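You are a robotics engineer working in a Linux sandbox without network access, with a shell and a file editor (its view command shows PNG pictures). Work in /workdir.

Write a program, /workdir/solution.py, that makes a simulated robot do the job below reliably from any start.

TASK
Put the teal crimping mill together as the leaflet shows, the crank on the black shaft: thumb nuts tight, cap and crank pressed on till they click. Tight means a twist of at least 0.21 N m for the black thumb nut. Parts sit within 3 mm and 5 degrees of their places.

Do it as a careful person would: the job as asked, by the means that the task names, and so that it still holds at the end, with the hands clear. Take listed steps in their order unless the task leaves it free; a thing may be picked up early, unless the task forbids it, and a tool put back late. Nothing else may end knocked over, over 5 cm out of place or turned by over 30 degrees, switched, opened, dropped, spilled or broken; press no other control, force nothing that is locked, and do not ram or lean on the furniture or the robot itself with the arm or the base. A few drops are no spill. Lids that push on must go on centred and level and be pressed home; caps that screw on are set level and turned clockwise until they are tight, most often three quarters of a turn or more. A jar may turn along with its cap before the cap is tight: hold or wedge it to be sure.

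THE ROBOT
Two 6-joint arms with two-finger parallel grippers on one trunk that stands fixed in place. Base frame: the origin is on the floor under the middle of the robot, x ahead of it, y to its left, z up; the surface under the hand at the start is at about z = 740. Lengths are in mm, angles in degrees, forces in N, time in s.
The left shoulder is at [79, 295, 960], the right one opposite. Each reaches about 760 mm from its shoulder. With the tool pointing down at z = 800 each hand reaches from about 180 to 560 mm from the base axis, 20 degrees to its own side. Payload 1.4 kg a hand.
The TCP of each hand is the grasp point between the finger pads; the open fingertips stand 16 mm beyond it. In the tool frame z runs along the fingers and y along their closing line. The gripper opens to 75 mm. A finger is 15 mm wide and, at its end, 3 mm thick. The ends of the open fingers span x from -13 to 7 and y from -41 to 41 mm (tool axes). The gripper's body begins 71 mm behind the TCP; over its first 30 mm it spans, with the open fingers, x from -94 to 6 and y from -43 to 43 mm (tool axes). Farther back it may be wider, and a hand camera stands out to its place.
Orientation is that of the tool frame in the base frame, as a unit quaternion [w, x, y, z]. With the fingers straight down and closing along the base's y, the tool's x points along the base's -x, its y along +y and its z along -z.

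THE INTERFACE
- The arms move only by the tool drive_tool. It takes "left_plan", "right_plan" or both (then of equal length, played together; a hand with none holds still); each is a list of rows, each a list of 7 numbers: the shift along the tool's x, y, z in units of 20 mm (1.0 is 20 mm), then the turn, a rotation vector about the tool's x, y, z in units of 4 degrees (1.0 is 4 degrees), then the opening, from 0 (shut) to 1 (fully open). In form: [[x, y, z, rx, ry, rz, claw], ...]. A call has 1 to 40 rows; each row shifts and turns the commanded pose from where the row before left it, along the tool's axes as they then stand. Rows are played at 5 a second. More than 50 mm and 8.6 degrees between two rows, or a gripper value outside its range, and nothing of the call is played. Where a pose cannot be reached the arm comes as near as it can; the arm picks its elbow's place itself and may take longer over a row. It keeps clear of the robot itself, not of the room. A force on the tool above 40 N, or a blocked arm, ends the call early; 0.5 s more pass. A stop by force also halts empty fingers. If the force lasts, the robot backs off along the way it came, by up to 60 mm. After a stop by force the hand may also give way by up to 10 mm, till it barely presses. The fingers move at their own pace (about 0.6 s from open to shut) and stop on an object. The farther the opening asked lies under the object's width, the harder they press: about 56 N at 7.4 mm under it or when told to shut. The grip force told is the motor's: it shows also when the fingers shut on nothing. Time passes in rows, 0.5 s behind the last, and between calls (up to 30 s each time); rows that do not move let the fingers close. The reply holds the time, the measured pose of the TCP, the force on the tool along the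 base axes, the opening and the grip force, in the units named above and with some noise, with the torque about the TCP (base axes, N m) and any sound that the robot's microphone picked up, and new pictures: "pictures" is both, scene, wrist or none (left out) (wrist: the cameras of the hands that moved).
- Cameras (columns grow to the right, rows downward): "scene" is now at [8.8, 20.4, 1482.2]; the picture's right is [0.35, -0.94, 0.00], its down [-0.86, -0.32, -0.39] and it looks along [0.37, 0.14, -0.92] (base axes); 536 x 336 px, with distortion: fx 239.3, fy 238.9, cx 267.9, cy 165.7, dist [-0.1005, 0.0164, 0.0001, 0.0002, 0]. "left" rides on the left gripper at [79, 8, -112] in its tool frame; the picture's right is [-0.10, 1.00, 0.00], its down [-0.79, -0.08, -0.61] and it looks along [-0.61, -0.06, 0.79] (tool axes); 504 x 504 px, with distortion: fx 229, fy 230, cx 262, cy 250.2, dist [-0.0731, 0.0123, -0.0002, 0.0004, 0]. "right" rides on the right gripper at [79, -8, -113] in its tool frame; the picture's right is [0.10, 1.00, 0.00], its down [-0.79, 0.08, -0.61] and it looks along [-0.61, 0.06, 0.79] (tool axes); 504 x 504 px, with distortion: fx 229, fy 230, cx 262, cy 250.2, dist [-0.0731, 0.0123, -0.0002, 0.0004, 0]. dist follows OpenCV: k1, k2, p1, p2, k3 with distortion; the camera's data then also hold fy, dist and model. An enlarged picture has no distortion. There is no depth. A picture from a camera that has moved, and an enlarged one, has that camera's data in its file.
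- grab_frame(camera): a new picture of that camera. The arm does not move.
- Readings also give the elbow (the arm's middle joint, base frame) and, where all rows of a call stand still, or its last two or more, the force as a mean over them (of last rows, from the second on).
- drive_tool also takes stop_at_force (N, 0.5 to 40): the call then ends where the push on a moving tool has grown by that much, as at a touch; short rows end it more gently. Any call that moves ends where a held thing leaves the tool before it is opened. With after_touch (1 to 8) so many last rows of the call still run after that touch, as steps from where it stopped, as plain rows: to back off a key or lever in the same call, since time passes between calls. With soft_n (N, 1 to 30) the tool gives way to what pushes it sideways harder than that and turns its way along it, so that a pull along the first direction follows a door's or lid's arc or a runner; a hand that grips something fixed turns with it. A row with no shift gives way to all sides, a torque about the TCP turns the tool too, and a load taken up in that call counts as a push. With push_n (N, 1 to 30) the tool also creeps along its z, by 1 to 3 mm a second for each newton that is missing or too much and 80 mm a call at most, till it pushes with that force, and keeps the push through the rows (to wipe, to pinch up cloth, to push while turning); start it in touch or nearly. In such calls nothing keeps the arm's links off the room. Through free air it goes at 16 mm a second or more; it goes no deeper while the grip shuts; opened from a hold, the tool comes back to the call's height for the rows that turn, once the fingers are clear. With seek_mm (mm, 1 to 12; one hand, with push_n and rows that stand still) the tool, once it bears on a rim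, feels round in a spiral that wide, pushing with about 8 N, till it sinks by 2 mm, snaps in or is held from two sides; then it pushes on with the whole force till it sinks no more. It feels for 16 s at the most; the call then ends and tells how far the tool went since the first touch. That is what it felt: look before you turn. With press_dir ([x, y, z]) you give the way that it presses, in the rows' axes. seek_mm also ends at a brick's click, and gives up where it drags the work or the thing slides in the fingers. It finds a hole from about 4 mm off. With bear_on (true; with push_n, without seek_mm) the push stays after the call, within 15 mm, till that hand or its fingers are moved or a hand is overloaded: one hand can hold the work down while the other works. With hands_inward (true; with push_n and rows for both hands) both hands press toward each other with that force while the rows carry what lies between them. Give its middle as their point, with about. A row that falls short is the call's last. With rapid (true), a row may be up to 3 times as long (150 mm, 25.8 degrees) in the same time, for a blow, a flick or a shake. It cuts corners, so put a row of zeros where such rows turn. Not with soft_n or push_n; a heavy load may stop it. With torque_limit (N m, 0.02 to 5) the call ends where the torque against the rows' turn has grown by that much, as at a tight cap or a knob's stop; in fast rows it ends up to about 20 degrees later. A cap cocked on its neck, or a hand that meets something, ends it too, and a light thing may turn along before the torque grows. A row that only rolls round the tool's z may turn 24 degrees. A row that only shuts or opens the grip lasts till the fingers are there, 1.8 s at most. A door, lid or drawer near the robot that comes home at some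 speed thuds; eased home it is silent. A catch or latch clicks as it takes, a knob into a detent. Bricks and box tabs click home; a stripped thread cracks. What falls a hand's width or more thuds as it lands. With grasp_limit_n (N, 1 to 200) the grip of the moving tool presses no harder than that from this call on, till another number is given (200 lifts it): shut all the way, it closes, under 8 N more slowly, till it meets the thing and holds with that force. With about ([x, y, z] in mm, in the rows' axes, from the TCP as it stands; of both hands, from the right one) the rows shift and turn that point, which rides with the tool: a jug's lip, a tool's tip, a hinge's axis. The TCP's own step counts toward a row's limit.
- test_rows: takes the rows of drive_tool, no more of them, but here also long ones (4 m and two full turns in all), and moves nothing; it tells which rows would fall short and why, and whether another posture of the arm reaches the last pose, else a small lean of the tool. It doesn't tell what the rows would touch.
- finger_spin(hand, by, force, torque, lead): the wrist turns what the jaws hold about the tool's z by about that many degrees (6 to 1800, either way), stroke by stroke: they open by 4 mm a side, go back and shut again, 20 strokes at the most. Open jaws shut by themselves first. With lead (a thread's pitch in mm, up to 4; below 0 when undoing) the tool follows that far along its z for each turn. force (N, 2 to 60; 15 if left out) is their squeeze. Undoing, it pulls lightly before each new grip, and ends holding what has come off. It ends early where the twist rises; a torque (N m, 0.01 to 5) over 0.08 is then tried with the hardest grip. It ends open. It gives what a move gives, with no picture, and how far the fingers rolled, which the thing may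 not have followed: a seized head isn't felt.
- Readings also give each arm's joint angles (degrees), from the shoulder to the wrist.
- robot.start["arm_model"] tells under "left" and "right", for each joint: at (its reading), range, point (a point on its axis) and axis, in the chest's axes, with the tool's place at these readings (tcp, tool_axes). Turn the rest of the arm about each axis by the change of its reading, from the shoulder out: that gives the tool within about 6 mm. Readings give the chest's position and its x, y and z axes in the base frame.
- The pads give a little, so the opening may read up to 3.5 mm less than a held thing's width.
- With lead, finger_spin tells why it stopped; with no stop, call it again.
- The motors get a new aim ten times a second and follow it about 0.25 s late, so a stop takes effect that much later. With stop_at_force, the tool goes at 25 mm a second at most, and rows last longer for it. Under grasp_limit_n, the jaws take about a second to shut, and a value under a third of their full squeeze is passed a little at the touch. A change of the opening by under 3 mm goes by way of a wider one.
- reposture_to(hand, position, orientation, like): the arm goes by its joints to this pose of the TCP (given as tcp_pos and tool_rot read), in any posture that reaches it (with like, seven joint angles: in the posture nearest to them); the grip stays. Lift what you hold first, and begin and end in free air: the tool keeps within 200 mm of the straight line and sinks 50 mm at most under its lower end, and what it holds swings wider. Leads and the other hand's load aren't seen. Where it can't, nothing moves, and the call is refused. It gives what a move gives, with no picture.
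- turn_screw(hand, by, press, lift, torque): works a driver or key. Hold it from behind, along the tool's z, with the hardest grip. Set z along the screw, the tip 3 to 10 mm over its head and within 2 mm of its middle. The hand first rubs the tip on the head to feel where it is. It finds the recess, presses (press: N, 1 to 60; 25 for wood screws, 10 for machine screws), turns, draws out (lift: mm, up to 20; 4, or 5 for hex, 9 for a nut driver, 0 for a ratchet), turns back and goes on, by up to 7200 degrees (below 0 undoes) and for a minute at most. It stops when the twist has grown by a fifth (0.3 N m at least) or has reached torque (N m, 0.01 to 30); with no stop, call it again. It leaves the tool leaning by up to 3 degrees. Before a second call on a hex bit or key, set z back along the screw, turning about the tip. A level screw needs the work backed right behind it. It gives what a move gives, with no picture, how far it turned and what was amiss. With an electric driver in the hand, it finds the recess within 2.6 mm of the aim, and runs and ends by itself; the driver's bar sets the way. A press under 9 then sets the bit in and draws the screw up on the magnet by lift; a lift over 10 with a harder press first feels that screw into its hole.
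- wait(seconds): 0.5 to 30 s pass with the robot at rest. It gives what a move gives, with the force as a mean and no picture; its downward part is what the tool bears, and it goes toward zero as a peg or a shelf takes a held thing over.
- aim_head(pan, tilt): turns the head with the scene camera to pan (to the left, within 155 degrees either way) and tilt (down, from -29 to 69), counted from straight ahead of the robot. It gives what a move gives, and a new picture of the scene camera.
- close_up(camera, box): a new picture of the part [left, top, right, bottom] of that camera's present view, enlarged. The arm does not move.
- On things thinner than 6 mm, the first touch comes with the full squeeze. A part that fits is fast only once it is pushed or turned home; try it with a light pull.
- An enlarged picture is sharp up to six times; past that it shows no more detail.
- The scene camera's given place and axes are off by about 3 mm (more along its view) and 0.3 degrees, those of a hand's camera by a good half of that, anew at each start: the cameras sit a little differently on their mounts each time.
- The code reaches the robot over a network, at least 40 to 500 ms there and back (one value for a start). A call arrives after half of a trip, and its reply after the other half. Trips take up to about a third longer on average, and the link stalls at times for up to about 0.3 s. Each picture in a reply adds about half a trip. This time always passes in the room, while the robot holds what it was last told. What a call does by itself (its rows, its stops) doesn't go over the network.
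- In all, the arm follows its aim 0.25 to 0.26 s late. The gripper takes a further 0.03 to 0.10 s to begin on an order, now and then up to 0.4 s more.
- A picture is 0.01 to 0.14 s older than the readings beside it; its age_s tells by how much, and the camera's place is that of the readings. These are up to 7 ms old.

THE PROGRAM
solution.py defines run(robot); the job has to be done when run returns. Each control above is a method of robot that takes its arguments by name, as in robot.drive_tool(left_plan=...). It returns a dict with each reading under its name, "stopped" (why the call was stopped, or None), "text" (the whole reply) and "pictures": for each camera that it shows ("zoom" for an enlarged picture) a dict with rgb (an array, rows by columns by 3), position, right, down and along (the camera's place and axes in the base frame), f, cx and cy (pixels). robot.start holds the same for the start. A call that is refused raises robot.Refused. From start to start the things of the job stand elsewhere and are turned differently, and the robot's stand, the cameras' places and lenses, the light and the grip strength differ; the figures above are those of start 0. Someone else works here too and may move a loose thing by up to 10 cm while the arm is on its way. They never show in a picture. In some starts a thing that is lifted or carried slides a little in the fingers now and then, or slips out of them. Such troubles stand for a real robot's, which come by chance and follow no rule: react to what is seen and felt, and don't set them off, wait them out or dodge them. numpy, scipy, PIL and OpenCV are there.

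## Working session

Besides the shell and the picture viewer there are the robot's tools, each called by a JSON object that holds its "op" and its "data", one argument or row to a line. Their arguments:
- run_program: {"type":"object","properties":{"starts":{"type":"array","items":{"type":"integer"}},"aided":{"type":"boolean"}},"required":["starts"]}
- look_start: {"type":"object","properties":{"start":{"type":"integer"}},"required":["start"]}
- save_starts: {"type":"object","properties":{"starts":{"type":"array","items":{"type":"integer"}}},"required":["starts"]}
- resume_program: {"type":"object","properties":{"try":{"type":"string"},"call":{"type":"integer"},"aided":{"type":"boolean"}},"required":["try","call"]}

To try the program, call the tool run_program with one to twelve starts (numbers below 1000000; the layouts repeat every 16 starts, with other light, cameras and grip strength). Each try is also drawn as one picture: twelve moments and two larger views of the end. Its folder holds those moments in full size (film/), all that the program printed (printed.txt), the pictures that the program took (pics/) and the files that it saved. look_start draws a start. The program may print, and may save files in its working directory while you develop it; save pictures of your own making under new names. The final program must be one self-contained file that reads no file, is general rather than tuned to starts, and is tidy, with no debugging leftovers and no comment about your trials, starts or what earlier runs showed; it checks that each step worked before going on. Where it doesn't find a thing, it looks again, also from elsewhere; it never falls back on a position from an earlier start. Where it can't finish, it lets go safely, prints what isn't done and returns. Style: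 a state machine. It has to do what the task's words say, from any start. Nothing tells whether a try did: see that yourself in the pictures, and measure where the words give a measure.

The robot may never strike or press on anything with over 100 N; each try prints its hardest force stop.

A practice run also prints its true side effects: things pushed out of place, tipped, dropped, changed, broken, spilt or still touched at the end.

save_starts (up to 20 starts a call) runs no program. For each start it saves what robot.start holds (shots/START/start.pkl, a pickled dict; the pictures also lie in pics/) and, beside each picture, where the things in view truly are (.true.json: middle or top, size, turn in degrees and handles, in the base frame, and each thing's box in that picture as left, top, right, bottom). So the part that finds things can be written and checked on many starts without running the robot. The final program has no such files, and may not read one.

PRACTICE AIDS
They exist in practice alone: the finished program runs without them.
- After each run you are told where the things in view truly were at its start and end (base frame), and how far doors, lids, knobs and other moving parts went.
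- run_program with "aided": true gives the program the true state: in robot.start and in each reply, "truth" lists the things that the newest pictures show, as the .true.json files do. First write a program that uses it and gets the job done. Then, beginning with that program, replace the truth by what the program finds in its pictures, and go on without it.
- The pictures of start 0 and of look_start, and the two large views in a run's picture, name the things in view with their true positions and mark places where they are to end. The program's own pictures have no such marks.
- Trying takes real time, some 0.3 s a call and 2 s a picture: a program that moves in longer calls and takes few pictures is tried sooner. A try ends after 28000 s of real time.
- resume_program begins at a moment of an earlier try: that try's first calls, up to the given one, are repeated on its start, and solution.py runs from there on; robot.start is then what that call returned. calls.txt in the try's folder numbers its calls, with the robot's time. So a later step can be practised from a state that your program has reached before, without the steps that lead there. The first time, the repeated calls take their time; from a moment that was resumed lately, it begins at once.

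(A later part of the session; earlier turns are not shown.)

```bash
cd /workdir; cat dev/src/f_arm.py
```

```text
# -------------------------------------------------------------------- hand

FULL_OPENING, TIP = 75.0, 15.0
TIP_CORNERS = np.array([(6.5, 0, TIP), (-6, 0, TIP)])
HOUSINGS = [Block("black", (-94, -43, -101), (6, 43, -60)), Block("black", (65, -21, -130), (93, 21, -100))]


def finger_edge(z):
    """Tool x of the sloped side of a finger at this depth."""
    return np.interp(z, (-52, -40, -20, 0, TIP), (-94, -65, -41, -20, -6))


def finger_thickness(z):
    return np.interp(z, (-60, -40, -12, TIP), (25, 20, 7, 3))


def hand_points(opening):
    """Points on the fingers, the gripper's body, its motor and its camera, in the tool frame."""
    points = [(x, side * (opening / 2 + y), z) for z in (TIP, 9, 2, -6, -15, -25, -36, -48)
              for x in np.linspace(finger_edge(z), 6.5, int(2 + (6.5 - finger_edge(z)) / (8 if z > -20 else 20)))
              for y in (0, finger_thickness(z)) for side in (-1, 1)]
    half = max(43, opening / 2 + 25)
    points += [(x, y, -60) for x in np.linspace(-94, 6, 8) for y in (-half, -half / 2, 0, half / 2, half)]
    points += [(x, y, -101) for x in (-94, -44, 6) for y in (-43, 43)]
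    points += [point for z in (-135, -170) for point in circle((-44, 0, z), 33, 6)[:, :3]]
    points += [(79 + x, y, -114 + z) for x in (-14, 14) for y in (-21, 0, 21) for z in (-16, 14)]
    return np.array(points + [(25, 0, -118), (48, 0, -116)], float)


def hand_gap(points, opening):
    """Distance from points in the tool frame to the fingers, the gripper's body and the camera."""
    x, y, z = points[..., 0], np.abs(points[..., 1]) - opening / 2, points[..., 2]
    fingers = np.max([0.72 * (finger_edge(z) - x), x - 6.5, z - TIP, -y, 0.95 * (y - finger_thickness(z)), -60 - z], 0)
    return np.min([fingers, *(block.distance(points) for block in HOUSINGS)], 0)


def hand_screens(opening):
    """The fingers and the gripper's body as solids that hide things from the hand's camera."""
    fingers = [Convex([(1, 0, 0), (0, 0, 1), (0, 0, -1), (0, -side, 0), (0, side, flare), (-0.71, 0, 0.71)],
                      [7.5, end, 66, 0.3 - opening / 2, opening / 2 + thick, 16])
               for side in (-1, 1) for flare, end, thick in ((0.2, TIP + 1, 7), (0.5, 0, 1))]
    return fingers + [Block("black", (-94, -45, -130), (8, 45, -64))]


def finger_wires(opening):
    wires, z = [], 14.76
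    for side in (-1, 1):
        inner, outer = side * (opening / 2 - 0.33), side * opening / 2
        corner = (-6.1, inner, z - 1)
        wires += [Wire("black", (6.5, outer + side * 6.44, -8), (6.5, outer + side * 2.76, z - 2), (0, side, 0), 14),
                  Wire("black", (6.5, inner + side * 2, z), (6.5, inner + side * 0.3, z), (0, 0, 1), 4),
                  Wire("black", (5, inner, z), corner, (0, -side, 1), 10),
                  Wire("black", corner, (-27.3, inner, -15), (-1, 0, 1), 14)]
    return wires


class Trouble(Exception):
    """A step did not go as it should."""


class Link:
    """The robot, with its latest readings and the sounds heard since they were last cleared."""

    def __init__(self, robot):
        self.robot, self.reading, self.heard = robot, robot.start, ""

    def call(self, control, **arguments):
        try:
            reply = getattr(self.robot, control)(**arguments)
        except self.robot.Refused as refusal:
            raise Trouble(f"{control} was refused: {refusal}") from refusal
        if "left_tcp_pos" in reply:
            self.reading = reply
        self.heard += reply["text"]
        return reply

    @property
    def clicked(self):
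        return "snap" in self.heard or "click" in self.heard

    def close_up(self, camera, view, points):
        """An enlarged picture of what the camera's view shows of these points."""
        pixels = view.project(points)
        box = np.r_[np.maximum(pixels.min(0), 0), np.minimum(pixels.max(0), view.size)]
        if min(box[2:] - box[:2]) < 8:
            raise Trouble("the thing to be looked at is out of view")
        return self.call("close_up", camera=camera, box=box.tolist())["pictures"]["zoom"]


class Arm:
    """One arm. Poses are true ones; a filter learns from pictures how far the readings are off."""

    LOCAL = np.array([2.2, 2.2, 2.2, 0.4, 0.4, 0.5])
    STIFFNESS = np.radians([80, 80, 80, 8, 8, 10]) * 1000
    PLAY = np.array([0.13, 0.36, 0.24, 0.27, 0.06, 0.2])

    def __init__(self, link, name):
        start = link.robot.start
        self.link, self.name = link, name
        chest = frame(nearest_rotation(np.array(start["chest axes"]).T), start["chest position"])
        self.kin = Kinematics(start["arm_model"][name], chest)
        self.error = np.zeros(15)
        self.doubt = np.diag(np.r_[np.full(6, 2.5), np.full(3, 8.0), self.LOCAL] ** 2)
        self.mount, self.lens = np.zeros(3), start["pictures"][name]
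        self.take_reading()
        self.lens_pose = inverse(self.read) @ View(self.lens).pose
        self.aim, self.opening, self.adrift, self.reloaded = self.read, self.width, False, True
        self.sag, self.play, self.led, self.load = np.zeros(6), np.zeros(6), self.angles, np.zeros(3)
        self.part, self.grip = None, None
        self.calibrated = False

    def value(self, key):
        return np.array(self.link.reading[f"{self.name}_{key}"], float)

    def take_reading(self):
        self.read = frame(Rotation.from_quat(np.roll(self.value("tool_rot"), -1)).as_matrix(), self.value("tcp_pos"))

    @property
    def width(self):
        return float(self.value("width"))

    @property
    def angles(self):
        q, told = self.kin.solve(self.read)[0], self.value("joint angles")[Kinematics.JOINTS]
        return q if np.abs(q - told).max() < 3 else told

    @property
    def pose(self):
        return self.placed(self.angles)

    def placed(self, q):
        return nudged(shift(*self.error[6:9]) @ self.kin.forward(q + self.error[:6]), self.error[9:])

    def solve(self, poses):
        """The joint readings at which the tool truly has these poses, and the elbow and wrist points."""
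        poses = shift(*-self.error[6:9] - self.error[9:12]) @ poses
        poses[..., :3, :3] = rotation(-self.error[12:]) @ poses[..., :3, :3]
        q, elbow, knuckle = self.kin.solve(poses)
        return q - self.error[:6], elbow, knuckle

    def drift(self, before):
        """Let the local part of the error fade with the way that the joints have gone."""
        way = np.linalg.norm(self.angles - before)
        keep = math.exp(-way / 40 - 0.04 * min(way, 1))
        fade = np.r_[np.ones(9), np.full(6, keep)]
        self.error *= fade
        self.doubt = self.doubt * np.outer(fade, fade) + np.diag(np.r_[np.zeros(9), (1 - keep ** 2) * self.LOCAL ** 2])

    def rows(self, aims):
        rows, last = [], self.aim
        for aim in aims:
            step = inverse(last) @ aim
            rows.append([*(step[:3, 3] / 20), *(rotvec(step) / 4), float(np.clip(self.opening / FULL_OPENING, 0, 1))])
            last = aim
        return rows

    def drive(self, aims, **options):
        """Play commanded poses; gives why they were stopped, or None."""
        for first in range(0, len(aims), 40):
            batch, before = aims[first:first + 40], self.angles
            reply = self.link.call("drive_tool", **{self.name + "_plan": self.rows(batch)}, **options)
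            self.take_reading()
            self.drift(before)
            self.aim = batch[-1]
            if reply["stopped"] or "out of reach" in reply["text"]:
                self.aim, self.adrift = self.read, True
                return reply["stopped"] or "out of reach"
        return None

    def glide(self, knots, force=None, **options):
        """Pass through joint angles, leading each joint by its sag, its friction and the force to be put on."""
        aims, first, last = [], self.angles, self.angles
        load = np.zeros(3) if force is None else np.array(force, float)
        for index, q in enumerate(knots):
            tool, axes, points = self.kin.chain(q)
            push = self.load + (load - self.load) * min(1, (index + 1) / min(3, len(knots)))
            led = q + np.cross(axes, tool[:3, 3] - points) @ push / self.STIFFNESS
            self.play = np.clip(self.play + (led - (self.led if index or self.load.any() else last)) / 0.12, -1, 1)
            last, self.led = q, led
            aims += steps(aims[-1] if aims else self.aim, self.kin.forward(led + self.sag + self.PLAY * self.play), 45, 8.4)
        self.load, stopped = load, self.drive(aims, **options)
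        if stopped:
            self.load = np.zeros(3)
            if not ("torque_limit" in options and "torque" in stopped):
                raise Trouble(f"the {self.name} hand was stopped: {stopped}")
        elif force is None and self.adrift:
            self.aim, self.adrift = self.kin.forward(self.angles + self.sag + self.PLAY * self.play), False
        elif force is None:
            self.sag += (last - self.angles) * (1 if self.reloaded or np.abs(last - first).max() > 8 else 0.6)
            self.reloaded = False
        return not stopped

    def line(self, *poses, pace=8.0, force=None, **options):
        """Move along straight lines through poses, by pace millimetres a row; without a force, in free air."""
        way = [self.pose]
        for pose in poses:
            way += steps(way[-1], pose, pace, min(7.6, pace))
        knots = self.solve(np.array(way[1:]))[0]
        if self.kin.margin(knots).min() < -3:
            raise Trouble(f"the {self.name} arm does not reach there")
        return self.glide(knots, force, **options)

    def settle(self, pose, within=1.5, tries=2, give=4.0):
        """Move to a pose in free air and work off what the soft joints leave over."""
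        for _ in range(tries):
            miss, sag = difference(pose, self.pose), self.sag.copy()
            if np.linalg.norm(miss) > within:
                self.line(pose)
                if difference(pose, self.pose) @ unit(miss) > max(give, 0.7 * np.linalg.norm(miss)):
                    self.sag = sag
                    raise Trouble(f"something holds up the {self.name} hand")

    def allows(self, pose):
        """Whether the robot lets the tool come down to this pose, with a little to spare toward its trunk."""
        knots = self.solve(np.array([pose @ shift(z=-30), shift(-3, 0, -3) @ pose]))[0]
        aims = [self.kin.forward(q + self.sag) for q in (*np.linspace(self.angles, knots[0], 18)[1:], knots[1])]
        return f"{len(aims)} (row" not in self.link.call("test_rows", **{self.name + "_plan": self.rows(aims)})["text"]

    def set_opening(self, opening, **options):
        self.opening = opening
        if self.drive([self.aim], **options):
            self.drive([self.aim], **options)

    def open_to(self, opening):
        """Open the fingers, and farther if they still bear on something."""
        self.set_opening(opening)
        if self.width > opening + 1.2:
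            self.set_opening(self.width + 6)

    def view(self, picture):
        """A hand picture with the camera where it truly is."""
        view = View(picture)
        self.read = view.pose @ inverse(self.lens_pose)
        return self.attach(view)

    @property
    def camera(self):
        return shift(*-self.mount) @ self.lens_pose

    def attach(self, view):
        view.pose, view.screens = self.pose @ self.camera, [(hand_screens(self.width), self.pose)]
        return view

    def look(self, centre=None, radius=0.0):
        """A new picture, enlarged to the ball of this radius where a centre is given."""
        if centre is None:
            return self.view(self.link.call("grab_frame", camera=self.name)["pictures"][self.name])
        lens = View(self.lens)
        lens.pose = self.pose @ self.camera
        ball = centre + radius * np.r_[lens.pose[:3, :2].T, -lens.pose[:3, :2].T]
        return self.view(self.link.close_up(self.name, lens, ball))

    def sway(self, point):
        """How the error terms move the things that the camera sees at this point."""
        tool, axes, points = self.kin.chain(self.angles + self.error[:6])
        motion = np.c_[np.r_[np.radians(np.cross(axes, tool[:3, 3] - points)).T, axes.T], np.eye(6, 3), np.eye(6)]
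        motion[:3] += np.radians(np.cross(motion[3:].T, point - tool[:3, 3])).T
        return -motion

    def prior(self, pose, own):
        """Prior for seeing a body whose pose has the prior own."""
        sway = self.sway(pose[:3, 3])
        return np.linalg.cholesky(sway @ self.doubt @ sway.T + own @ own.T)

    def learn(self, views, fit, pose, own):
        """Share out a fit's offset between the hand's error and the body's pose; gives the body's pose."""
        sway, before = self.sway(pose[:3, 3]), self.pose
        both = sway @ self.doubt @ sway.T + own @ own.T
        share = np.linalg.solve(both, difference(fit.pose, pose))
        cross = self.doubt @ sway.T
        self.error += cross @ share
        self.doubt -= cross @ fit.information @ np.linalg.solve(np.eye(6) + both @ fit.information, cross.T)
        self.doubt = (self.doubt + self.doubt.T) / 2
        pose = nudged(pose, own @ own.T @ share)
        correction = pose @ inverse(fit.pose)
        self.error[9:] += difference(correction @ before, self.pose)
        for view in views:
            view.pose = correction @ view.pose
            view.screens = [(solids, correction @ place) for solids, place in view.screens]
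        return pose

    def fit_fingers(self):
        """Find where the camera sits on the hand from the outline of the open fingers."""
        view, tool = self.look(apply(self.pose, (0, 0, 8)), self.width / 2 + 14), self.pose
        view.screens = []
        fit = align([view], finger_wires(self.width), tool, spread(1.7, 1.7, 1.7, 0.1, 0.1, 0.1), tries=600)
        if fit.support > 0.6:
            self.mount += apply(inverse(tool), fit.pose[:3, 3])
        return fit.support > 0.6
```

```bash
cd /workdir; cat dev/src/g_plan.py
```

```text
# ---------------------------------------------------------------- planning

APPROACH, NARROW, LOOSE, RELEASE, STANDOFF = 16.0, 7.0, 10.0, 6.0, 32.0
UPRIGHT_WRIST, TIPPED, SHOVE = 12.0, 12.0, 38.0


class Room:
    """What the hands have to keep clear of."""

    CELL, CORNER, SIZE = 4.0, np.array([140.0, -660.0]), (170, 330)
    LOW, TALL = 27.0, 170.0

    def __init__(self, parts):
        self.parts, self.mill = parts, Part(MILL)
        self.low = self.tall = self.open = self.holders = None
        self.shunned = []

    def bodies(self, *skip):
        return [part.body for part in (self.mill, *self.parts) if part.pose is not None and part not in skip]

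    def chart(self, survey):
        """Map what stands on the bench besides the parts: their wooden holders are low, the rest counts as tall."""
        if self.holders is None:
            self.holders = [part.middle for part in self.parts if part.kind in (BLACK, BRIDGE) and part.seen]
        cells = np.stack(np.meshgrid(*map(np.arange, self.SIZE), indexing="ij"), -1) * self.CELL + self.CORNER
        pixels = survey.view.project(np.dstack([cells, np.full(self.SIZE, BENCH)])).astype(np.float32)
        known = survey.covered(self.bodies(), 7)
        things = (survey.bare == 0) & ~known & ~survey.view.masked
        wood = things & (paint_map(survey.rgb, "wood") > 0.5)
        wood = cv2.morphologyEx(np.uint8(wood), cv2.MORPH_OPEN, disc(3))
        holders = cv2.dilate(cv2.morphologyEx(wood, cv2.MORPH_OPEN, disc(12)), disc(5)) > 0
        tall = cv2.morphologyEx(np.uint8(things & ~holders), cv2.MORPH_OPEN, disc(14))
        bare, wood, tall = (cv2.remap(np.uint8(mask), pixels, None, cv2.INTER_NEAREST, borderMode=mode)
                            for mask, mode in ((survey.bare, cv2.BORDER_CONSTANT), (wood, cv2.BORDER_CONSTANT),
                                               (tall, cv2.BORDER_REPLICATE)))
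        front = np.flatnonzero(bare.any(1))[0] + 3
        wood[:front] = tall[:front] = 0
        near = np.any([np.linalg.norm(cells - spot[:2], axis=-1) < 150 for spot in self.holders] or [wood], 0)
        tall |= cv2.morphologyEx(wood, cv2.MORPH_OPEN, disc(2)) & ~near
        self.low, self.tall, self.open = (
            self.CELL * (cv2.distanceTransform(1 - mask, cv2.DIST_L2, 3) - cv2.distanceTransform(mask, cv2.DIST_L2, 3))
            for mask in (wood, tall, 1 - bare))

    def lookup(self, chart, points):
        index = np.clip(np.rint((points[..., :2] - self.CORNER) / self.CELL).astype(int), 0, np.array(self.SIZE) - 1)
        return chart[index[..., 0], index[..., 1]]

    def clutter_gap(self, points):
        height = points[..., 2] - BENCH
        return np.minimum(np.maximum(self.lookup(self.low, points), height - self.LOW),
                          np.maximum(self.lookup(self.tall, points) + 0.2 * height, height - self.TALL))

    @staticmethod
    def trunk_gap(points):
        """Distance to the bar that carries the arms, less the room that the robot keeps round it."""
        return np.hypot(np.maximum(points[..., 0] - 150, 0), np.maximum(points[..., 2] - 845, 0)) - 15

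    def gap(self, points, skip):
        """Distance from points to the bench, the mill and the parts."""
        gap = points[..., 2] - BENCH
        for solids, pose in self.bodies(*skip):
            near = np.linalg.norm(points - pose[:3, 3], axis=-1) < (75 if solids in SMALL else 170)
            if near.any():
                gap[near] = np.minimum(gap[near], body_gap(solids, apply(inverse(pose), points[near])))
        return gap

    def resting_poses(self, kind, rests, eye, point, skip):
        """The poses in which a part may rest on the bench or the mill, with its mark in line with an eye and a point."""
        poses, tests = [], []
        for floor in (BENCH, BENCH + BASE_TOP, BENCH + BRIDGE_TOP):
            for pose in [shift(z=floor) @ turn(z=yaw) @ rest for rest in rests for yaw in kind.yaws(rest, 20)]:
                mark = apply(pose, kind.mark)
                poses.append(shift(*(in_line(eye, point, mark[2]) - mark)) @ pose)
                middle = apply(poses[-1], kind.middle)
                tests.append([middle, (*middle[:2], floor)])
        gaps = self.gap(np.array(tests), skip)
        return [pose for pose, (free, afloat) in zip(poses, gaps) if free > 1 and afloat < 3]

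    def measure(self, arm, poses, opening, skip, load=()):
        """For tool poses: the gaps left to things and to clutter, and how far from the fingertips each gap lies."""
        _, elbow, knuckle = arm.solve(poses)
        points = np.vstack([hand_points(opening), *load])
        spots = np.einsum("nij,kj->nki", poses[:, :3, :3], points) + poses[:, None, :3, 3]
        limb = np.nan_to_num(np.stack([knuckle + (elbow - knuckle) * k for k in (0, 0.25, 0.5)], 1))
        spots, girth = np.concatenate([spots, limb], 1), np.r_[np.zeros(len(points)), 36, 32, 32]
        lever = np.tile(np.r_[np.hypot(points[:, 0], points[:, 2] - TIP), 200, 200, 200], (len(poses), 1))
        gap = np.minimum(self.gap(spots, skip), self.trunk_gap(spots - (arm.pose - arm.read)[:3, 3])) - girth
        balls = np.vstack([np.c_[apply(part.pose, part.kind.balls[:, :3]), part.kind.balls[:, 3]]
                           for part in (self.mill, *self.parts) if part.pose is not None and part not in skip])
        local = np.einsum("nji,nkj->nki", poses[:, :3, :3], balls[:, :3] - poses[:, None, :3, 3])
        return (np.c_[gap, hand_gap(local, opening) - balls[:, 3]], self.clutter_gap(spots) - girth,
                np.c_[lever, np.minimum(np.hypot(local[..., 0], local[..., 2] - TIP), 200)])

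    def cost(self, arm, poses, opening, skip):
        """How awkward each tool pose is; infinite where it is out of reach or touches something."""
        cost, margin = np.full(len(poses), np.inf), arm.kin.margin(arm.solve(poses)[0])
        lowest = (poses[:, 2, :3] @ hand_points(opening).T).min(1) + poses[:, 2, 3]
        reached = (margin > 3) & (lowest > BENCH)
        if reached.any():
            gap, clutter, lever = self.measure(arm, poses[reached], opening, skip)
            slack = ((gap - 0.7 - 0.04 * lever) / (3 + 0.1 * lever)).min(1)
            lever = lever[:, :clutter.shape[1]]
            clutter = np.maximum(1 - (clutter - 0.7 - 0.04 * lever) / (3 + 0.1 * lever), 0) * (0.3 + lever / 100)
            cost[reached] = (2 * ramp(margin[reached], 14, 3) ** 2 + np.where(slack < 0, np.inf, ramp(slack, 1, 0) ** 2)
                             + clutter.max(1) + 3 * clutter.mean(1))
        for name, pose, weight in self.shunned:
            turned = np.linalg.norm(poses[:, :3, :3] - pose[:3, :3], axis=(1, 2)) * 40
            apart = np.hypot(np.linalg.norm(poses[:, :3, 3] - pose[:3, 3], axis=1), turned)
            cost += weight * ramp(apart, 40, 10) * (name == arm.name)
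        return cost

    def blindness(self, arm, tools, aims, skip):
        """For each tool pose, the cost of things that stand between the camera and the origin of an aim."""
        eyes, spots = (tools @ arm.lens_pose)[:, None, :3, 3], aims[:, None, :3, 3]
        return 3 * ramp(self.gap(spots + unit(eyes - spots) * np.arange(28, 130, 8)[:, None], skip).min(1), 8, 0)

    def free_places(self, part):
        """Poses in which a part may be put down on the open bench."""
        kind, spots, places = part.kind, [], []
        stages = kind.stages + kind.tipped * int(part.overturned)
        grid = np.array([(x, y, BENCH + 14) for x in range(230, 520, 12) for y in range(-300, 301, 12)], float)
        merit = np.minimum(self.lookup(self.open, grid), kind.size + 45) - np.linalg.norm(grid[:, :2] - (300, 0), axis=1) / 12
        for spot in grid[np.argsort(-merit)]:
            if len(spots) < 4 and all(np.linalg.norm(spot - other) > 90 for other in spots):
                poses = [shift(*spot[:2], BENCH) @ turn(z=yaw) @ rest for rest in stages for yaw in kind.yaws(rest, 30)]
                prints = [apply(pose, kind.points) * (1, 1, 0) + spot[2] * UP for pose in poses]
                free = [pose for pose, points in zip(poses, prints)
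                        if min(self.lookup(self.open, points).min(), self.gap(points, [part]).min()) > 11]
                spots += [spot] * bool(free)
                places += free
        return places

    def shoves(self, arms, part):
        """Ways to push a part into the open with shut fingers, as cost, arm and the tool's poses along the way."""
        points, ways = apply(part.pose, part.kind.points), []
        floor = points[:, 2].min()
        solid = apply(part.pose, np.vstack([solid.core for solid in part.kind.solids]))
        stances = list(itertools.product(range(0, 360, 30), (-25, 0, 20, 40)))
        for way in circle((0, 0, 0), 1, 16)[:, :3]:
            if min(self.gap(solid + way * length, [part]).min() for length in (8, 20, SHOVE)) < 1:
                continue
            line = part.middle - way * np.arange(part.kind.size + 12, 0, -1)[:, None]
            line[:, 2] = floor + 4
            start = line[np.argmax(body_gap(part.kind.solids, apply(inverse(part.pose), line)) < 12)]
            tools = np.array([[tool_pose(start + offset, yaw, lean) @ shift(z=-TIP) for yaw, lean in stances]
                              for offset in (30 * UP, 0, way * SHOVE / 2, way * (SHOVE + 5))])
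            cramped = ramp(self.gap(points + way * SHOVE + 25 * UP, [part]).min(), 30, 0)
            cramped += ramp(self.lookup(self.open, points + way * SHOVE).min(), 15, -15)
            for arm in arms:
                costs = sum(self.cost(arm, poses, 0, [part] * (index > 1)) for index, poses in enumerate(tools))
                costs += 1.5 * (tools[0, :, :3, 0] @ way < -0.3)
                ways.append((costs.min() + 4 * cramped, arm, tools[:, costs.argmin()]))
        return [way for way in ways if np.isfinite(way[0])]

    def route(self, arm, goal):
        """Joint angles along a free way for the hand and what it holds, or None."""
        ends = np.array([arm.pose, goal])
        load = [apply(arm.grip, arm.part.kind.points[::4])] if arm.part else []

        def gaps(poses):
            gap, clutter, _ = self.measure(arm, poses, max(arm.width, arm.opening), [arm.part], load)
            return np.minimum(gap.min(1), clutter.min(1) + 5)

        def spare(a, b):
            poses = np.array([arm.placed(q) for q in between(a, b, 4)])
            from_ends = np.linalg.norm(poses[:, None, :3, 3] - ends[:, :3, 3], axis=-1)
            return (gaps(poses) - np.minimum((end_gaps - 3 + 0.12 * from_ends).min(1), 22)).min()

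        end_gaps, knots, exits = gaps(ends), arm.solve(ends)[0], []
        if np.isnan(knots).any():
            return None
        for end, knot in zip(ends, knots):
            inward = unit(arm.kin.base[:2] - end[:2, 3])
            offsets = np.array([(*back, rise) for rise in (0, 20, 45, 80, 130, 190)
                                for back in ((0, 0), 70 * inward, (-70, 0), 150 * inward)])
            vias = arm.solve(np.array([shift(*offset) @ end for offset in offsets]))[0]
            vias = np.clip(vias, arm.kin.low + 2, arm.kin.high - 2)
            exits.append([(q, spare(knot, q), 0.3 * rise * bool(load))
                          for q, rise in zip(vias, offsets[:, 2]) if arm.kin.margin(q) > 0])
        pairs = [(np.abs(np.diff([knots[0], a, b, knots[1]], axis=0))[:, :4].max(1).sum() - 30 * min(c, d, 0) + e + f,
                  a, b, min(c, d)) for a, c, e in exits[0] for b, d, f in exits[1]]
        best, way = -6, None
        for _, a, b, outer in sorted(pairs, key=lambda pair: pair[0])[:260]:
            least = min(outer, spare(a, b)) if outer > best else outer
            if least > best:
                best, way = least, np.vstack([between(knots[0], a, 1), between(a, b, 1), between(b, knots[1], 1)])
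            if best > -1:
                break
        return way


def between(a, b, step):
    return np.linspace(a, b, int(np.abs(b - a).max() / step) + 2)[1:]


def body_gap(solids, points):
    return np.min([solid.distance(points) for solid in solids], 0)


SMALL = [kind.solids for kind in (BUSH, NUT, GEAR, CAP)]


class Grasp:
    """The tool's pose in the frame of a part, the part's width there and how much the grasp is disliked.

    A rough grasp only serves to take the part out of a tight place.
    """

    def __init__(self, pose, width, cost, rough=False):
        self.pose, self.width, self.cost, self.rough = pose, width, cost, rough


def pinch(point, lean, width, depth, floor=None, spin=0.0, cost=0.0):
    """A grasp at a point on an upright axis, depth beyond the TCP, with the fingertips kept above a floor."""
    pose = tool_pose(point, spin, lean) @ shift(-lean / 15 if abs(lean) < 45 else 0, 0, -depth)
    if floor is not None and abs(lean) <= 90:
        pose = shift(z=max(0, floor - apply(pose, TIP_CORNERS)[:, 2].min())) @ pose
    return Grasp(pose, width, cost + min(abs(lean - UPRIGHT_WRIST) / 30, 1.5) ** 2 * 0.6)


def crosswise(point, side, lean, width, depth, floor=None, spin=0.0, cost=0.0):
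    """A grasp from the side of a part, with the closing line along its z axis."""
    return Grasp(shift(*point) @ turn(x=side) @ pinch((0, 0, 0), lean, width, depth, floor, spin).pose, width, cost)


def off_the_bench(kind, way):
    """The grasp drawn back so far that the fingertips clear the bench in each rest in which it comes from above."""
    pose = way.pose
    for stand in [rest @ turn(z=spin) for rest in kind.rests + kind.tipped for spin in ((0,) if kind.symmetry else (90, -90))]:
        up = (stand @ pose)[2, :3] * (1, 0, 1)
        if up[2] < -0.45 and up[0] < 0.6:
            pose = pose @ shift(*up / (up @ up) * max(0, 1.8 - apply(stand @ pose, TIP_CORNERS)[:, 2].min()))
    return Grasp(pose, way.width, way.cost, way.rough)


def grasps(kind):
    """The ways to hold a kind of part; those of round parts may be spun about the part's axis."""
    steep, flat, top = (12, 0, 22, 32, 44, -12, -25), (-60, -48, 60, 90, -90), kind.points[:, 2].max()
    if kind in (SILVER, BLACK):
        ways = [pinch((0, 0, top - 14), lean, 7.8, 0) for lean in steep]
        ways += [pinch((0, 0, z), lean, 28.4, 6, cost=z / 200) for lean in (*flat, 68) for z in (45, 62)]
        ways += [pinch((0, 0, 50), lean, 28.4, 11, cost=1.5) for lean in (90, -90, 70, -70, 115, -115)]
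        rough = [pinch((0, 0, z), lean, width, 9) for lean in (90, -90, 60, -60, 120, -120)
                 for z, width in ((7, 7.8), (28, 28.4), (70, 28.4), (88, 7.8), (top - 8, 7.8))]
    elif kind is BRIDGE:
        ways = [pinch((0, 0, 4), lean, 32, 7, floor, spin, cost) for lean in steep for spin in (90, -90)
                for floor, cost in ((-2.5, 0), (2, 1))]
        rough = [pinch((0, y, 4), lean, 32, 7, 1.5, spin, abs(y) / 60) for lean in (0, 25, 45, -25)
                 for spin in (90, -90) for y in (-66, -40, 40, 66)]
    elif kind is CRANK:
        ways = [pinch((x, 0, z), lean, 18, depth, spin=spin, cost=abs(lean) / 90) for x, z in ((0, 9), (44, 37))
                for lean, depth in ((60, 11.5), (75, 10.5), (90, 9.5), (-60, 11.5), (-75, 10.5), (-90, 9.5), (110, 11))
                for spin in (90, -90)]
        ways += [crosswise((x, 0, 20.5), side, lean, 5, 9, -5.5, spin, 1 + (lean / 45) ** 2)
                 for side in (90, -90) for x, spin in ((21, 180), (25, 0)) for lean in (0, 20, 35, -20)]
        ways += [pinch((0, 0, 13), lean, 18, 9, 6, 180, 1) for lean in (-20, 0, 20)]
        rough = [pinch((x, 0, z), lean, 18, 10, spin=spin) for x, z, leans in ((0, 7, (150, -135)), (44, 40, (25, 50)))
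                 for lean in leans for spin in (0, 90, 180, -90)]
        rough += [pinch((x, 0, z), lean, 18, 9.5, spin=spin) for x, z in ((0, 9), (44, 37)) for lean in (90, -90)
                  for spin in (60, 120, -60, -120)]
    else:
        z, width, floor = {BUSH: (13, 22, 9.3), NUT: (10, 28, 3), GEAR: (11, 18, 8.5), CAP: (6, 16, 2.2)}[kind]
        ways = [pinch((0, 0, z), lean, width, 9, floor) for lean in (*steep, *flat)]
        over = 3 if kind is GEAR else z
        ways += [pinch((0, 0, over), lean, 29.5 if kind is GEAR else width, 10, cost=0.5)
                 for lean in (-30, 75, 120, 150, 170, -150, -135)]
        if kind is BUSH:
            ways += [pinch((0, 0, z), lean, width, 9, floor + 2.7, cost=0.4) for lean in (0, 12, 32, 38, 44)]
        rough = [crosswise((0, 0, top / 2), 90, lean, top, 11, spin=spin) for lean in (0, 30) for spin in (0, 180)]
    ways = [off_the_bench(kind, way) for way in ways + [Grasp(way.pose, way.width, way.cost + 3, True) for way in rough]]
    return [way for way in ways if all(body_gap(kind.solids, apply(way.pose, hand_points(way.width + gape))).min() > -0.3
                                       for gape in (2.5, APPROACH))]


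def level_axes(tool):
    """Level directions for a tool pose: away from the hand's camera, and along the closing line."""
    ahead = unit(np.cross(tool[:3, 1], UP))
    return np.array([ahead, np.cross(UP, ahead)])


def tipped(tool, degrees):
    """The turn that tips an upright part, held in this way, forward about the edge of its foot."""
    ahead, across = level_axes(tool)
    return shift(*7 * ahead) @ turn(*degrees * across) @ shift(*-7 * ahead)


class Reach:
    """For a part at each of some poses, each hand and each grasp: the cost, and the part's best spin for it.

    The fingers stand wider than the part by gape; a part that is being seated comes down from rise over its pose.
    """

    def __init__(self, room, arms, part, poses, ways, gape, rise=30, seating=False, spin=10):
        spins = [turn(z=degrees) for degrees in range(0, 360 if part.kind.symmetry == 0 else 1, spin)]
        stands = np.array([pose @ spun for pose in poses for spun in spins])
        self.cost = np.full((len(poses), len(arms), len(ways)), np.inf)
        self.stand = np.zeros((*self.cost.shape, 4, 4))
        for (i, arm), (j, way) in itertools.product(enumerate(arms), enumerate(ways)):
            if seating and way.rough:
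                continue
            tools, opening = stands @ way.pose, way.width + gape
            cost = room.cost(arm, tools, opening, [part])
            others = [tools @ shift(z=-STANDOFF), shift(z=rise) @ tools]
            if seating and part.kind is BUSH:
                others.append(stands @ shift(z=6) @ tipped(way.pose, TIPPED) @ way.pose)
            for other in others:
                good = np.isfinite(cost)
                cost[good] += 0.3 * room.cost(arm, other[good], opening, [part])
            good = np.isfinite(cost)
            cost[good] += room.blindness(arm, tools[good], stands[good] @ shift(*part.kind.middle), [part])
            cost = cost.reshape(len(poses), -1)
            self.cost[:, i, j] = cost.min(1)
            self.stand[:, i, j] = stands[np.arange(len(poses)) * len(spins) + cost.argmin(1)]
```

```bash
cd /workdir; sed -n 1,420p dev/src/h_job.py
```

```text
# --------------------------------------------------------------------- job

class Step:
    """One part to fit and its seat on the mill.

    Heights are counted from the seat: at slide the part first touches, below guided it can only go the right way,
    and at rest it comes to lie until it is screwed or pressed.
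    """

    def __init__(self, kind, y, z, slide, guided, rest=0.0):
        self.kind, self.seat, self.slide, self.guided, self.rest = kind, shift(0, y, z), slide, guided, rest
        self.name = kind.name + (" (left)" if y > 0 else " (right)" if y < 0 else "")


STEPS = [Step(BUSH, ROLLER_Y, BUSH_SEAT, 8, 4.5), Step(BUSH, -ROLLER_Y, BUSH_SEAT, 8, 4.5),
         Step(SILVER, ROLLER_Y, BUSH_SEAT, 18, 7), Step(BLACK, -ROLLER_Y, BUSH_SEAT, 18, 7),
         Step(BRIDGE, 0, POST_TOP, 42, 6),
         Step(NUT, POST_Y, BRIDGE_TOP, 12, 9, 7.3), Step(NUT, -POST_Y, BRIDGE_TOP, 12, 9, 7.3),
         Step(GEAR, ROLLER_Y, BRIDGE_TOP, 25, 15), Step(GEAR, -ROLLER_Y, BRIDGE_TOP, 34, 20),
         Step(CAP, ROLLER_Y, 111.5, 8.5, 5.5, 3), Step(CRANK, -ROLLER_Y, 111.7, 17.5, 11, 2)]
SEARCH_ORDER = [BRIDGE, NUT, BLACK, CRANK, BUSH, CAP, SILVER, GEAR]
HEAD_POSES = [(0, 60), (14, 54), (-14, 65)]
PROBES = [(0, 0), (0, 0), (1.2, 0), (-1.2, 0), (0, 0), (2.5, 0), (-2.5, 0)]
TWIST, DETOUR, PATIENCE = 0.38, 4.0, 10
EXACT = spread(0.05, 0.05, 0.05, 0.01, 0.01, 0.01)
Match = collections.namedtuple("Match", "likeness handicap fit guess prior propped")


class Move:
    """A planned carry of a part by one arm, from the stand at which it is grasped to the one where it is put."""

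    def __init__(self, cost, part, arm, way, gape, source, target, final):
        self.cost, self.part, self.arm, self.way, self.gape = cost, part, arm, way, gape
        self.source, self.target, self.final = source, target, final


def levelled(kind, pose, stand):
    """The stand, spun like the pose where the part is round."""
    if kind.symmetry:
        return stand
    return stand @ turn(z=rotvec(inverse(stand) @ pose)[2])


def from_above(point, width, depth, floor=None):
    """Grasps round an upright axis, from all sides."""
    return [pinch(point, lean, width, depth, floor, spin) for lean in (12, 0, 24, 36) for spin in range(0, 360, 20)]


class Crew:
    """Both arms and the cameras: getting about, and seeing where things are."""

    def __init__(self, robot):
        self.link = Link(robot)
        self.arms = [Arm(self.link, name) for name in ("left", "right")]
        self.room = Room([Part(step.kind) for step in STEPS])
        self.done, self.mirages, self.looked = [], [], False
        self.troubles, self.random = 0, np.random.default_rng(1)

    @staticmethod
    def park_pose(arm):
        return tool_pose((210, 535 * arm.kin.side, 1020), 57 * arm.kin.side, 20)

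    def swing_aside(self):
        """Take both hands from where they start, high over the bench, out of the head camera's view."""
        plans = {}
        for arm in self.arms:
            step = difference(self.park_pose(arm), arm.read)
            aims = [nudged(arm.aim, step * (k + 1) / 16) for k in range(16)]
            plans[arm.name + "_plan"], arm.aim = arm.rows(aims), aims[-1]
        self.link.call("drive_tool", **plans)
        for arm in self.arms:
            arm.take_reading()

    def park(self, but=None):
        for arm in self.arms:
            if arm is not but and np.linalg.norm((arm.pose - self.park_pose(arm))[:3, 3]) > 60:
                self.follow(arm, self.park_pose(arm))

    def travel(self, arm, goal):
        """Go to a pose by a free way; the other arm is parked first."""
        self.park(but=arm)
        self.follow(arm, goal)

    def follow(self, arm, goal):
        way = self.room.route(arm, goal)
        if way is None:
            raise Trouble(f"no free way for the {arm.name} hand")
        if arm.adrift:
            arm.line(arm.pose)
        knots, last, poses = [], arm.read, [arm.kin.forward(q) for q in way]
        for index, q in enumerate(way):
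            ahead = difference(poses[min(index + 1, len(way) - 1)], last)
            pace = min(38, 12 + min(index, len(way) - index))
            if index == len(way) - 1 or np.linalg.norm(ahead[:3]) > pace or np.linalg.norm(ahead[3:]) > pace / 5.2:
                knots.append(q)
                last = poses[index]
        try:
            arm.glide(knots)
            arm.settle(goal, 4)
        except Trouble:
            reached = int(np.argmin([np.linalg.norm(q - arm.angles) for q in knots]))
            if reached:
                arm.glide(knots[:reached][:-9:-1])
            raise

    def head_survey(self, pan, tilt):
        view = View(self.link.call("aim_head", pan=pan, tilt=tilt)["pictures"]["scene"])
        local = apply(inverse(view.pose), WORK_AREA)
        rays = local[:, :2] / local[:, 2:]
        low, size = rays.min(0), np.ptp(rays, axis=0) / (3, 2)
        edge = np.array([(a, b) for a in (-0.03, 0.5, 1.03) for b in (-0.03, 0.5, 1.03)])
        tiles = [apply(view.pose, 500 * np.c_[low + size * (edge + cell), np.ones(9)]) for cell in np.ndindex(3, 2)]
        return Survey(View(stitch([self.link.close_up("scene", view, tile) for tile in tiles])), self.room)

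    def find_mill(self, survey):
        score, pose = max(survey.find(MILL), key=lambda entry: entry[0], default=(0, None))
        if score > ALIKE:
            self.room.mill.pose = shift(*pose[:2, 3], BENCH) @ turn(z=(heading(pose[:2, 0]) + 90) % 180 - 90)

    def unseen(self):
        return [part for part in self.room.parts if not (part.seen or part.mounted)]

    def find_parts(self, survey):
        """Check the loose parts where they were last known, and search for those that are not there."""
        for part in self.unseen():
            part.seen = part.pose is not None and survey.confirms(part)
        for kind in SEARCH_ORDER:
            missing = sorted((part for part in self.unseen() if part.kind is kind), key=lambda part: part.pose is None)
            for score, pose in survey.find(kind, self.unseen(), self.looked) if missing else ():
                say('      found', kind.name, round(score, 2), apply(pose, kind.middle), round(pose[2, 2], 1))
                claims = [part.middle for part in self.room.parts if part.seen or part.mounted] * 2 + self.mirages
                rivals = sum(np.linalg.norm(apply(pose, kind.middle) - spot) < 15 for spot in claims)
                if missing and score > ALIKE and rivals < 2:
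                    part = missing.pop()
                    part.pose, part.seen = pose, True
                    part.glimpsed_from = survey.view.eye if self.looked or kind is CRANK else None
        self.looked = True

    def look_over(self, spot, distance, skip=()):
        """Bring an open hand to where its camera has a clear view of a spot; gives that arm."""
        stances = np.array(list(itertools.product(range(0, 360, 20), (-25, -10, 5, 20), (0, 55))))
        tools = np.array([tool_pose(spot, yaw, lean) @ shift(back, 0, -distance - back / 2) for yaw, lean, back in stances])
        costs = np.array([self.room.cost(arm, tools, FULL_OPENING, []) + np.abs(stances) @ (0, 0.025, 0.02) + (not arm.calibrated)
                          + self.room.blindness(arm, tools, shift(*spot)[None], skip) for arm in self.arms])
        costs += 0.4 * self.troubles * self.random.random(costs.shape)
        index, choice = np.unravel_index(costs.argmin(), costs.shape)
        if not np.isfinite(costs.min()):
            return None
        arm = self.arms[index]
        if not arm.calibrated:
            self.calibrate(arm)
        arm.opening = FULL_OPENING
        self.travel(arm, tools[choice])
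        return arm

    def assembly(self):
        return MILL.solids + [Moved(solid, step.seat[:3, 3]) for step, _ in self.done if step.kind is not CRANK
                              for solid in step.kind.solids]

    def sight_mill(self, arm, views, tries=1200):
        """Correct the hand's pose by pictures of the mill."""
        pose, fits = self.room.mill.pose, []
        if arm.part:
            arm.part.pose = arm.pose @ arm.grip
        others = self.room.bodies(self.room.mill, *(part for _, part in self.done))
        for width in (1, 2.5):
            if not fits or fits[0].support < 0.38:
                prior = width * arm.prior(pose, EXACT)
                fits.append(align(views, self.assembly(), pose, prior, others, int(tries * width)))
        fit = max(fits, key=lambda fit: fit.support)
        if fit.support < 0.24 or fit.count < 40:
            raise Trouble(f"the {arm.name} hand's camera does not make out the mill")
        arm.learn(views, fit, pose, EXACT)

    def sight_grip(self, arm, views):
        """Measure how the held part sits in the fingers; a small tilt of a small part cannot be told."""
        kind, tool, views = arm.part.kind, arm.pose, [arm.attach(view) for view in views]
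        pose, fits = tool @ arm.grip, []
        for sigmas in ((2.5, 0.7, 2.5, 0.2, 0.2, 0.2), (4, 0.7, 4, 1.2, 6, 1.5)):
            prior = about(np.kron(np.eye(2), tool[:3, :3]) @ spread(*sigmas), pose, apply(tool, (0, 0, 8)))
            fits.append(align(views, kind.solids, pose, prior, self.room.bodies(arm.part), 1500))
        tilted = not kind.small and np.linalg.norm(difference(fits[1].pose, pose)[3:]) > 45 / kind.size
        fit = fits[int(fits[1].support > fits[0].support + (-0.005 if tilted else 0.06))]
        if fit.support < 0.2 or arm.width < 2.5:
            raise Trouble(f"the {kind.name} is not seen in the fingers")
        arm.part.pose = fit.pose
        arm.grip = inverse(tool) @ arm.part.pose

    def sight_both(self, arm):
        """Look at the held part and at the mill."""
        kind, pose = arm.part.kind, arm.pose @ arm.grip
        spots = apply(pose, [(0, y, -4) for y in (-POST_Y, POST_Y)] if kind is BRIDGE else [(0, 0, 6)])
        views = [arm.look()]
        views.append(arm.look(min(spots, key=lambda spot: np.linalg.norm(spot - views[0].eye)), 30))
        self.sight_mill(arm, views)
        self.sight_grip(arm, views[::-1] if kind.small else views)

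    def known_matches(self, arm, view, part):
        """Matches of a part that lies as it is believed to, or end for end."""
        kind, others = part.kind, self.room.bodies(part)
        own = spread(4, 4, 2.5, 2.5, 2.5, 3) if part.propped else spread(4, 4, 0.5, 0.3, 0.3, 3)
        for index, guess in enumerate([part.pose, *kind.twins(part.pose)]):
            prior = about(own, guess, part.middle)
            fit = align([view], kind.solids, guess, arm.prior(guess, prior), others, 2500)
            yield Match(likeness(view, kind, fit, others), 0.04 * index * kind.small, fit, guess, prior, part.propped)

    def fallen_matches(self, arm, view, part, eye, handicap):
        """Matches of a part that was seen from this eye: in one of its rests, or propped up by something."""
        kind, toward, wide = part.kind, unit(eye - part.middle), 3 + part.kind.size / 10
        rests = self.room.resting_poses(kind, kind.rests, eye, apply(part.pose, kind.mark), [part])
        for propped, own in ((False, spread(wide, wide, 0.5, 0.3, 0.3, 9)),
                             (True, np.c_[spread(wide, wide, 2, 7, 7, 9), np.r_[9 * toward, 0, 0, 0]])):
            guesses = [shift(*8 * propped * toward) @ rest for rest in rests]
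            priors = [about(own, guess, apply(guess, kind.middle)) for guess in guesses]
            score, fit, index = best_fit(view, kind, guesses, list(map(arm.prior, guesses, priors)),
                                         self.room.bodies(part), 4, 900)
            if fit:
                yield Match(score, handicap + propped * max(0.06 - 0.015 * self.troubles, -0.02),
                            fit, guesses[index], priors[index], propped)

    def sight_part(self, arm, part):
        """Look at a loose part from close by and correct its pose and the hand's."""
        kind, glimpsed = part.kind, part.glimpsed_from is not None
        view = arm.look(part.middle, kind.size + (38 if glimpsed else 22))
        if glimpsed:
            matches = list(self.fallen_matches(arm, view, part, part.glimpsed_from, 0))
        else:
            matches = list(self.known_matches(arm, view, part))
            if kind.small and 0.15 < max(match.likeness for match in matches) < PLAINLY_ALIKE:
                matches += self.fallen_matches(arm, view, part, view.eye, 0.08)
        say('      likeness', *[f'{m.likeness:.2f}/{angle(m.fit.pose[:3, 2], UP):.0f}' for m in matches])
        best = max(matches, key=lambda match: match.likeness - match.handicap, default=None)
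        if best is None or best.likeness < NEAR_ALIKE:
            if glimpsed:
                self.mirages.append(part.middle)
                part.pose = None
            raise Trouble(f"the {kind.name} is not where it seemed to be")
        pose = arm.learn([view], best.fit, best.guess, best.prior)
        part.pose = shift(z=best.propped * max(0, BENCH - kind.lowest(pose))) @ pose
        part.propped, part.glimpsed_from = best.propped, None

    def sight_mounted(self, arm, part):
        """Look at a part on the mill and correct its height, and the way it points."""
        kind = part.kind
        views = [arm.look(), arm.look(part.middle, kind.size + 14)]
        self.sight_mill(arm, views)
        prior = spread(0.6, 0.6, 3, 30 / kind.size / 2, 30 / kind.size / 2, 8 if kind is CRANK else 0.5)
        fit = align(views[::-1], kind.solids, part.pose, prior, self.room.bodies(part), 1500)
        if fit.support < 0.22:
            return False
        spin = rotvec(inverse(part.pose) @ fit.pose)[2] if kind is CRANK else 0
        part.pose = shift(z=fit.pose[2, 3] - part.pose[2, 3]) @ part.pose @ turn(z=spin)
        return True

    def calibrate(self, arm):
        """Learn the arm's errors from its fingers and from two views of the mill."""
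        mill = self.room.mill.pose
        bearing = heading(mill[:2, 3] - arm.kin.base[:2])
        arm.opening, fingers = FULL_OPENING, False
        for yaw, tilt, back, height in ((bearing * 0.3, 10, 85, 190), (bearing * 1.3, 25, 40, 150)):
            spot = mill[:3, 3] + turn(z=bearing)[:3, :3] @ (-back, 0, height + 30 * (len(self.done) > 3))
            while arm.kin.margin(arm.solve(tool_pose(spot, yaw, tilt))[0]) < 8:
                spot -= turn(z=bearing)[:3, :3] @ (10, 0, 0)
            self.travel(arm, tool_pose(spot, yaw, tilt))
            fingers = fingers or arm.fit_fingers()
            self.sight_mill(arm, [arm.look()], 5000)
        arm.calibrated = True


class Job(Crew):
    """The state machine; each state returns the next one, and a Trouble leads to recover."""

    def __init__(self, robot):
        super().__init__(robot)
        self.ways = {kind: grasps(kind) for kind in SEARCH_ORDER}
        self.todo, self.move = list(STEPS), None
        self.secured, self.pressed, self.drag = False, False, 0.0

    @property
    def step(self):
        return self.todo[0]

    @property
    def seat(self):
        return self.room.mill.pose @ self.step.seat

    # ---- choosing

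    def seats(self):
        """The poses in which the part of this step may go on, and what each costs."""
        if self.step.kind is CRANK:
            yaws = np.arange(-180, 180, 15)
            return [self.seat @ turn(z=yaw - 90) for yaw in yaws], np.minimum(np.abs(yaws), 1 + np.abs(yaws) / 180)
        yaws = (0, 180) if self.step.kind is BRIDGE else (0,)
        return [self.seat @ turn(z=yaw) for yaw in yaws], np.zeros(len(yaws))

    def best_move(self, part, held=None):
        """The cheapest carry toward the seat; where a new grip is needed, it ends on the bench."""
        kind, ways, (seats, extra) = part.kind, self.ways[part.kind], self.seats()
        dislike = np.array([way.cost for way in ways])
        goal = Reach(self.room, self.arms, part, seats, ways, RELEASE / 2, self.step.slide + 8, True)
        roomy, tight = (Reach(self.room, self.arms, part, [kind.squared(part.pose)], ways, gape) for gape in (APPROACH, NARROW))
        stands, onward = goal.stand, goal.cost + extra[:, None, None]
        first = np.minimum(roomy.cost[0], tight.cost[0] + 2) + dislike
        if held:
            first = np.full(first.shape, np.inf)
            first[self.arms.index(held.arm), ways.index(held.way)] = 0
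        places = self.room.free_places(part) if held or (first + onward).min() > DETOUR + 1 else []
        if places:
            stage = Reach(self.room, self.arms, part, places, ways, APPROACH, spin=30)
            stands = np.concatenate([stands, stage.stand])
            for _ in range(3):
                rest = np.minimum((stage.cost + dislike + onward.min(0)).min((1, 2)), 100 if held else np.inf)
                onward = np.concatenate([onward[:len(seats)], stage.cost + DETOUR + rest[:, None, None]])
        if held:
            onward[:len(seats)] = np.inf
        cost = first + onward
        k, i, j = np.unravel_index(cost.argmin(), cost.shape)
        source, gape = (roomy, APPROACH) if roomy.cost[0, i, j] <= tight.cost[0, i, j] + 2 else (tight, NARROW)
        return Move(cost[k, i, j], part, self.arms[i], ways[j], gape, source.stand[0, i, j], stands[k, i, j], k < len(seats))

    def reach_over(self, ways, turns=(0,)):
        """Bring a hand over the mounted part so that it can follow it through the turns; gives the grasp, or None."""
        part, options = self.move.part, []
        for arm in self.arms:
            for way in ways:
                tools = np.array([part.pose @ turn(z=spin) @ way.pose for spin in turns])
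                tools = np.concatenate([tools[:1] @ shift(z=-STANDOFF), tools])
                costs = self.room.cost(arm, tools, way.width + LOOSE, [part])
                own = body_gap(part.kind.solids, apply(way.pose, hand_points(way.width + LOOSE))).min()
                cost = costs.mean() + costs.max() + way.cost + 0.3 * (arm is not self.move.arm) + ramp(own, 2, 0) * 9
                options.append((cost + 0.5 * self.troubles * self.random.random(), arm, way))
        cost, arm, way = min(options, key=lambda option: option[0])
        if not np.isfinite(cost):
            return None
        if not arm.calibrated:
            self.calibrate(arm)
        self.move.arm, self.move.way, arm.opening = arm, way, way.width + LOOSE
        self.travel(arm, part.pose @ way.pose @ shift(z=-STANDOFF))
        arm.settle(part.pose @ way.pose @ shift(z=-STANDOFF))
        self.check_mounted()
        return way

    def close_in(self):
        """Go from over the mounted part into the chosen grasp."""
        arm, tool = self.move.arm, self.move.part.pose @ self.move.way.pose
        arm.settle(tool @ shift(z=-16))
        self.sight_mill(arm, [arm.look()])
        arm.line(tool, pace=4)

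    def check_mounted(self):
        move = self.move
        if not self.sight_mounted(move.arm, move.part):
            move.part.mounted, move.part.pose = False, None
            raise Trouble(f"the {move.part.kind.name} is not seen on its seat")
        say('      height', round(move.part.pose[2, 3] - self.seat[2, 3], 1), round(heading(move.part.pose[:2, 0])))

    def back_off(self, arm):
        arm.line(arm.pose @ shift(z=-STANDOFF), pace=5)

    # ---- states: finding and fetching

    def start(self):
        self.swing_aside()
        return self.survey

    def survey(self):
        """Look over the bench; a part that is not seen still counts as being in the way where it last was."""
        self.park()
        surveys = []
        for part in self.room.parts:
            part.seen = False
        for pan, tilt in HEAD_POSES:
            if not surveys or self.unseen():
                surveys.append(self.head_survey(pan, tilt))
                if self.room.mill.pose is None:
                    self.find_mill(surveys[-1])
                self.find_parts(surveys[-1])
        if self.room.mill.pose is None:
            raise Trouble("the base is not seen")
        self.room.chart(surveys[0])
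        return self.plan

    def loose(self):
        """The parts that would do for this step."""
        return [part for part in self.room.parts if part.kind is self.step.kind and not part.mounted]

    def search(self):
        """Look with a hand's camera round the mill and behind the holders, where the head's may not see."""
        spots = apply(self.room.mill.pose, [(55, 0, 20), (-45, 0, 20), (10, 115, 10), (10, -115, 10)])
        for spot in [*spots, *((x + 60, y, BENCH + 10) for x, y, _ in self.room.holders)]:
            arm = self.look_over(spot, 130)
            if arm:
                self.find_parts(Survey(arm.look(spot, 140), self.room))
            if all(part.pose is not None for part in self.loose()):
                return self.plan
        raise Trouble(f"a {self.step.kind.name} is not found")

    def examine(self):
        part = next(part for part in self.loose() if part.glimpsed_from is not None)
        arm = self.look_over(part.middle, 45 + part.kind.size / 2, [part])
        if not arm:
            self.mirages.append(part.middle)
            part.pose = None
            raise Trouble(f"no hand gets near the {part.kind.name}")
        self.sight_part(arm, part)
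        return self.plan

    def plan(self):
        self.move, self.secured = None, False
        if any(part.pose is None for part in self.loose()):
            return self.search
        if any(part.glimpsed_from is not None for part in self.loose()):
            return self.examine
        move = min(map(self.best_move, self.loose()), key=lambda move: move.cost + 5 * (not move.part.seen))
        self.move, arm = move, move.arm
        if not np.isfinite(move.cost):
            return self.shove
        if not arm.calibrated:
            self.calibrate(arm)
```

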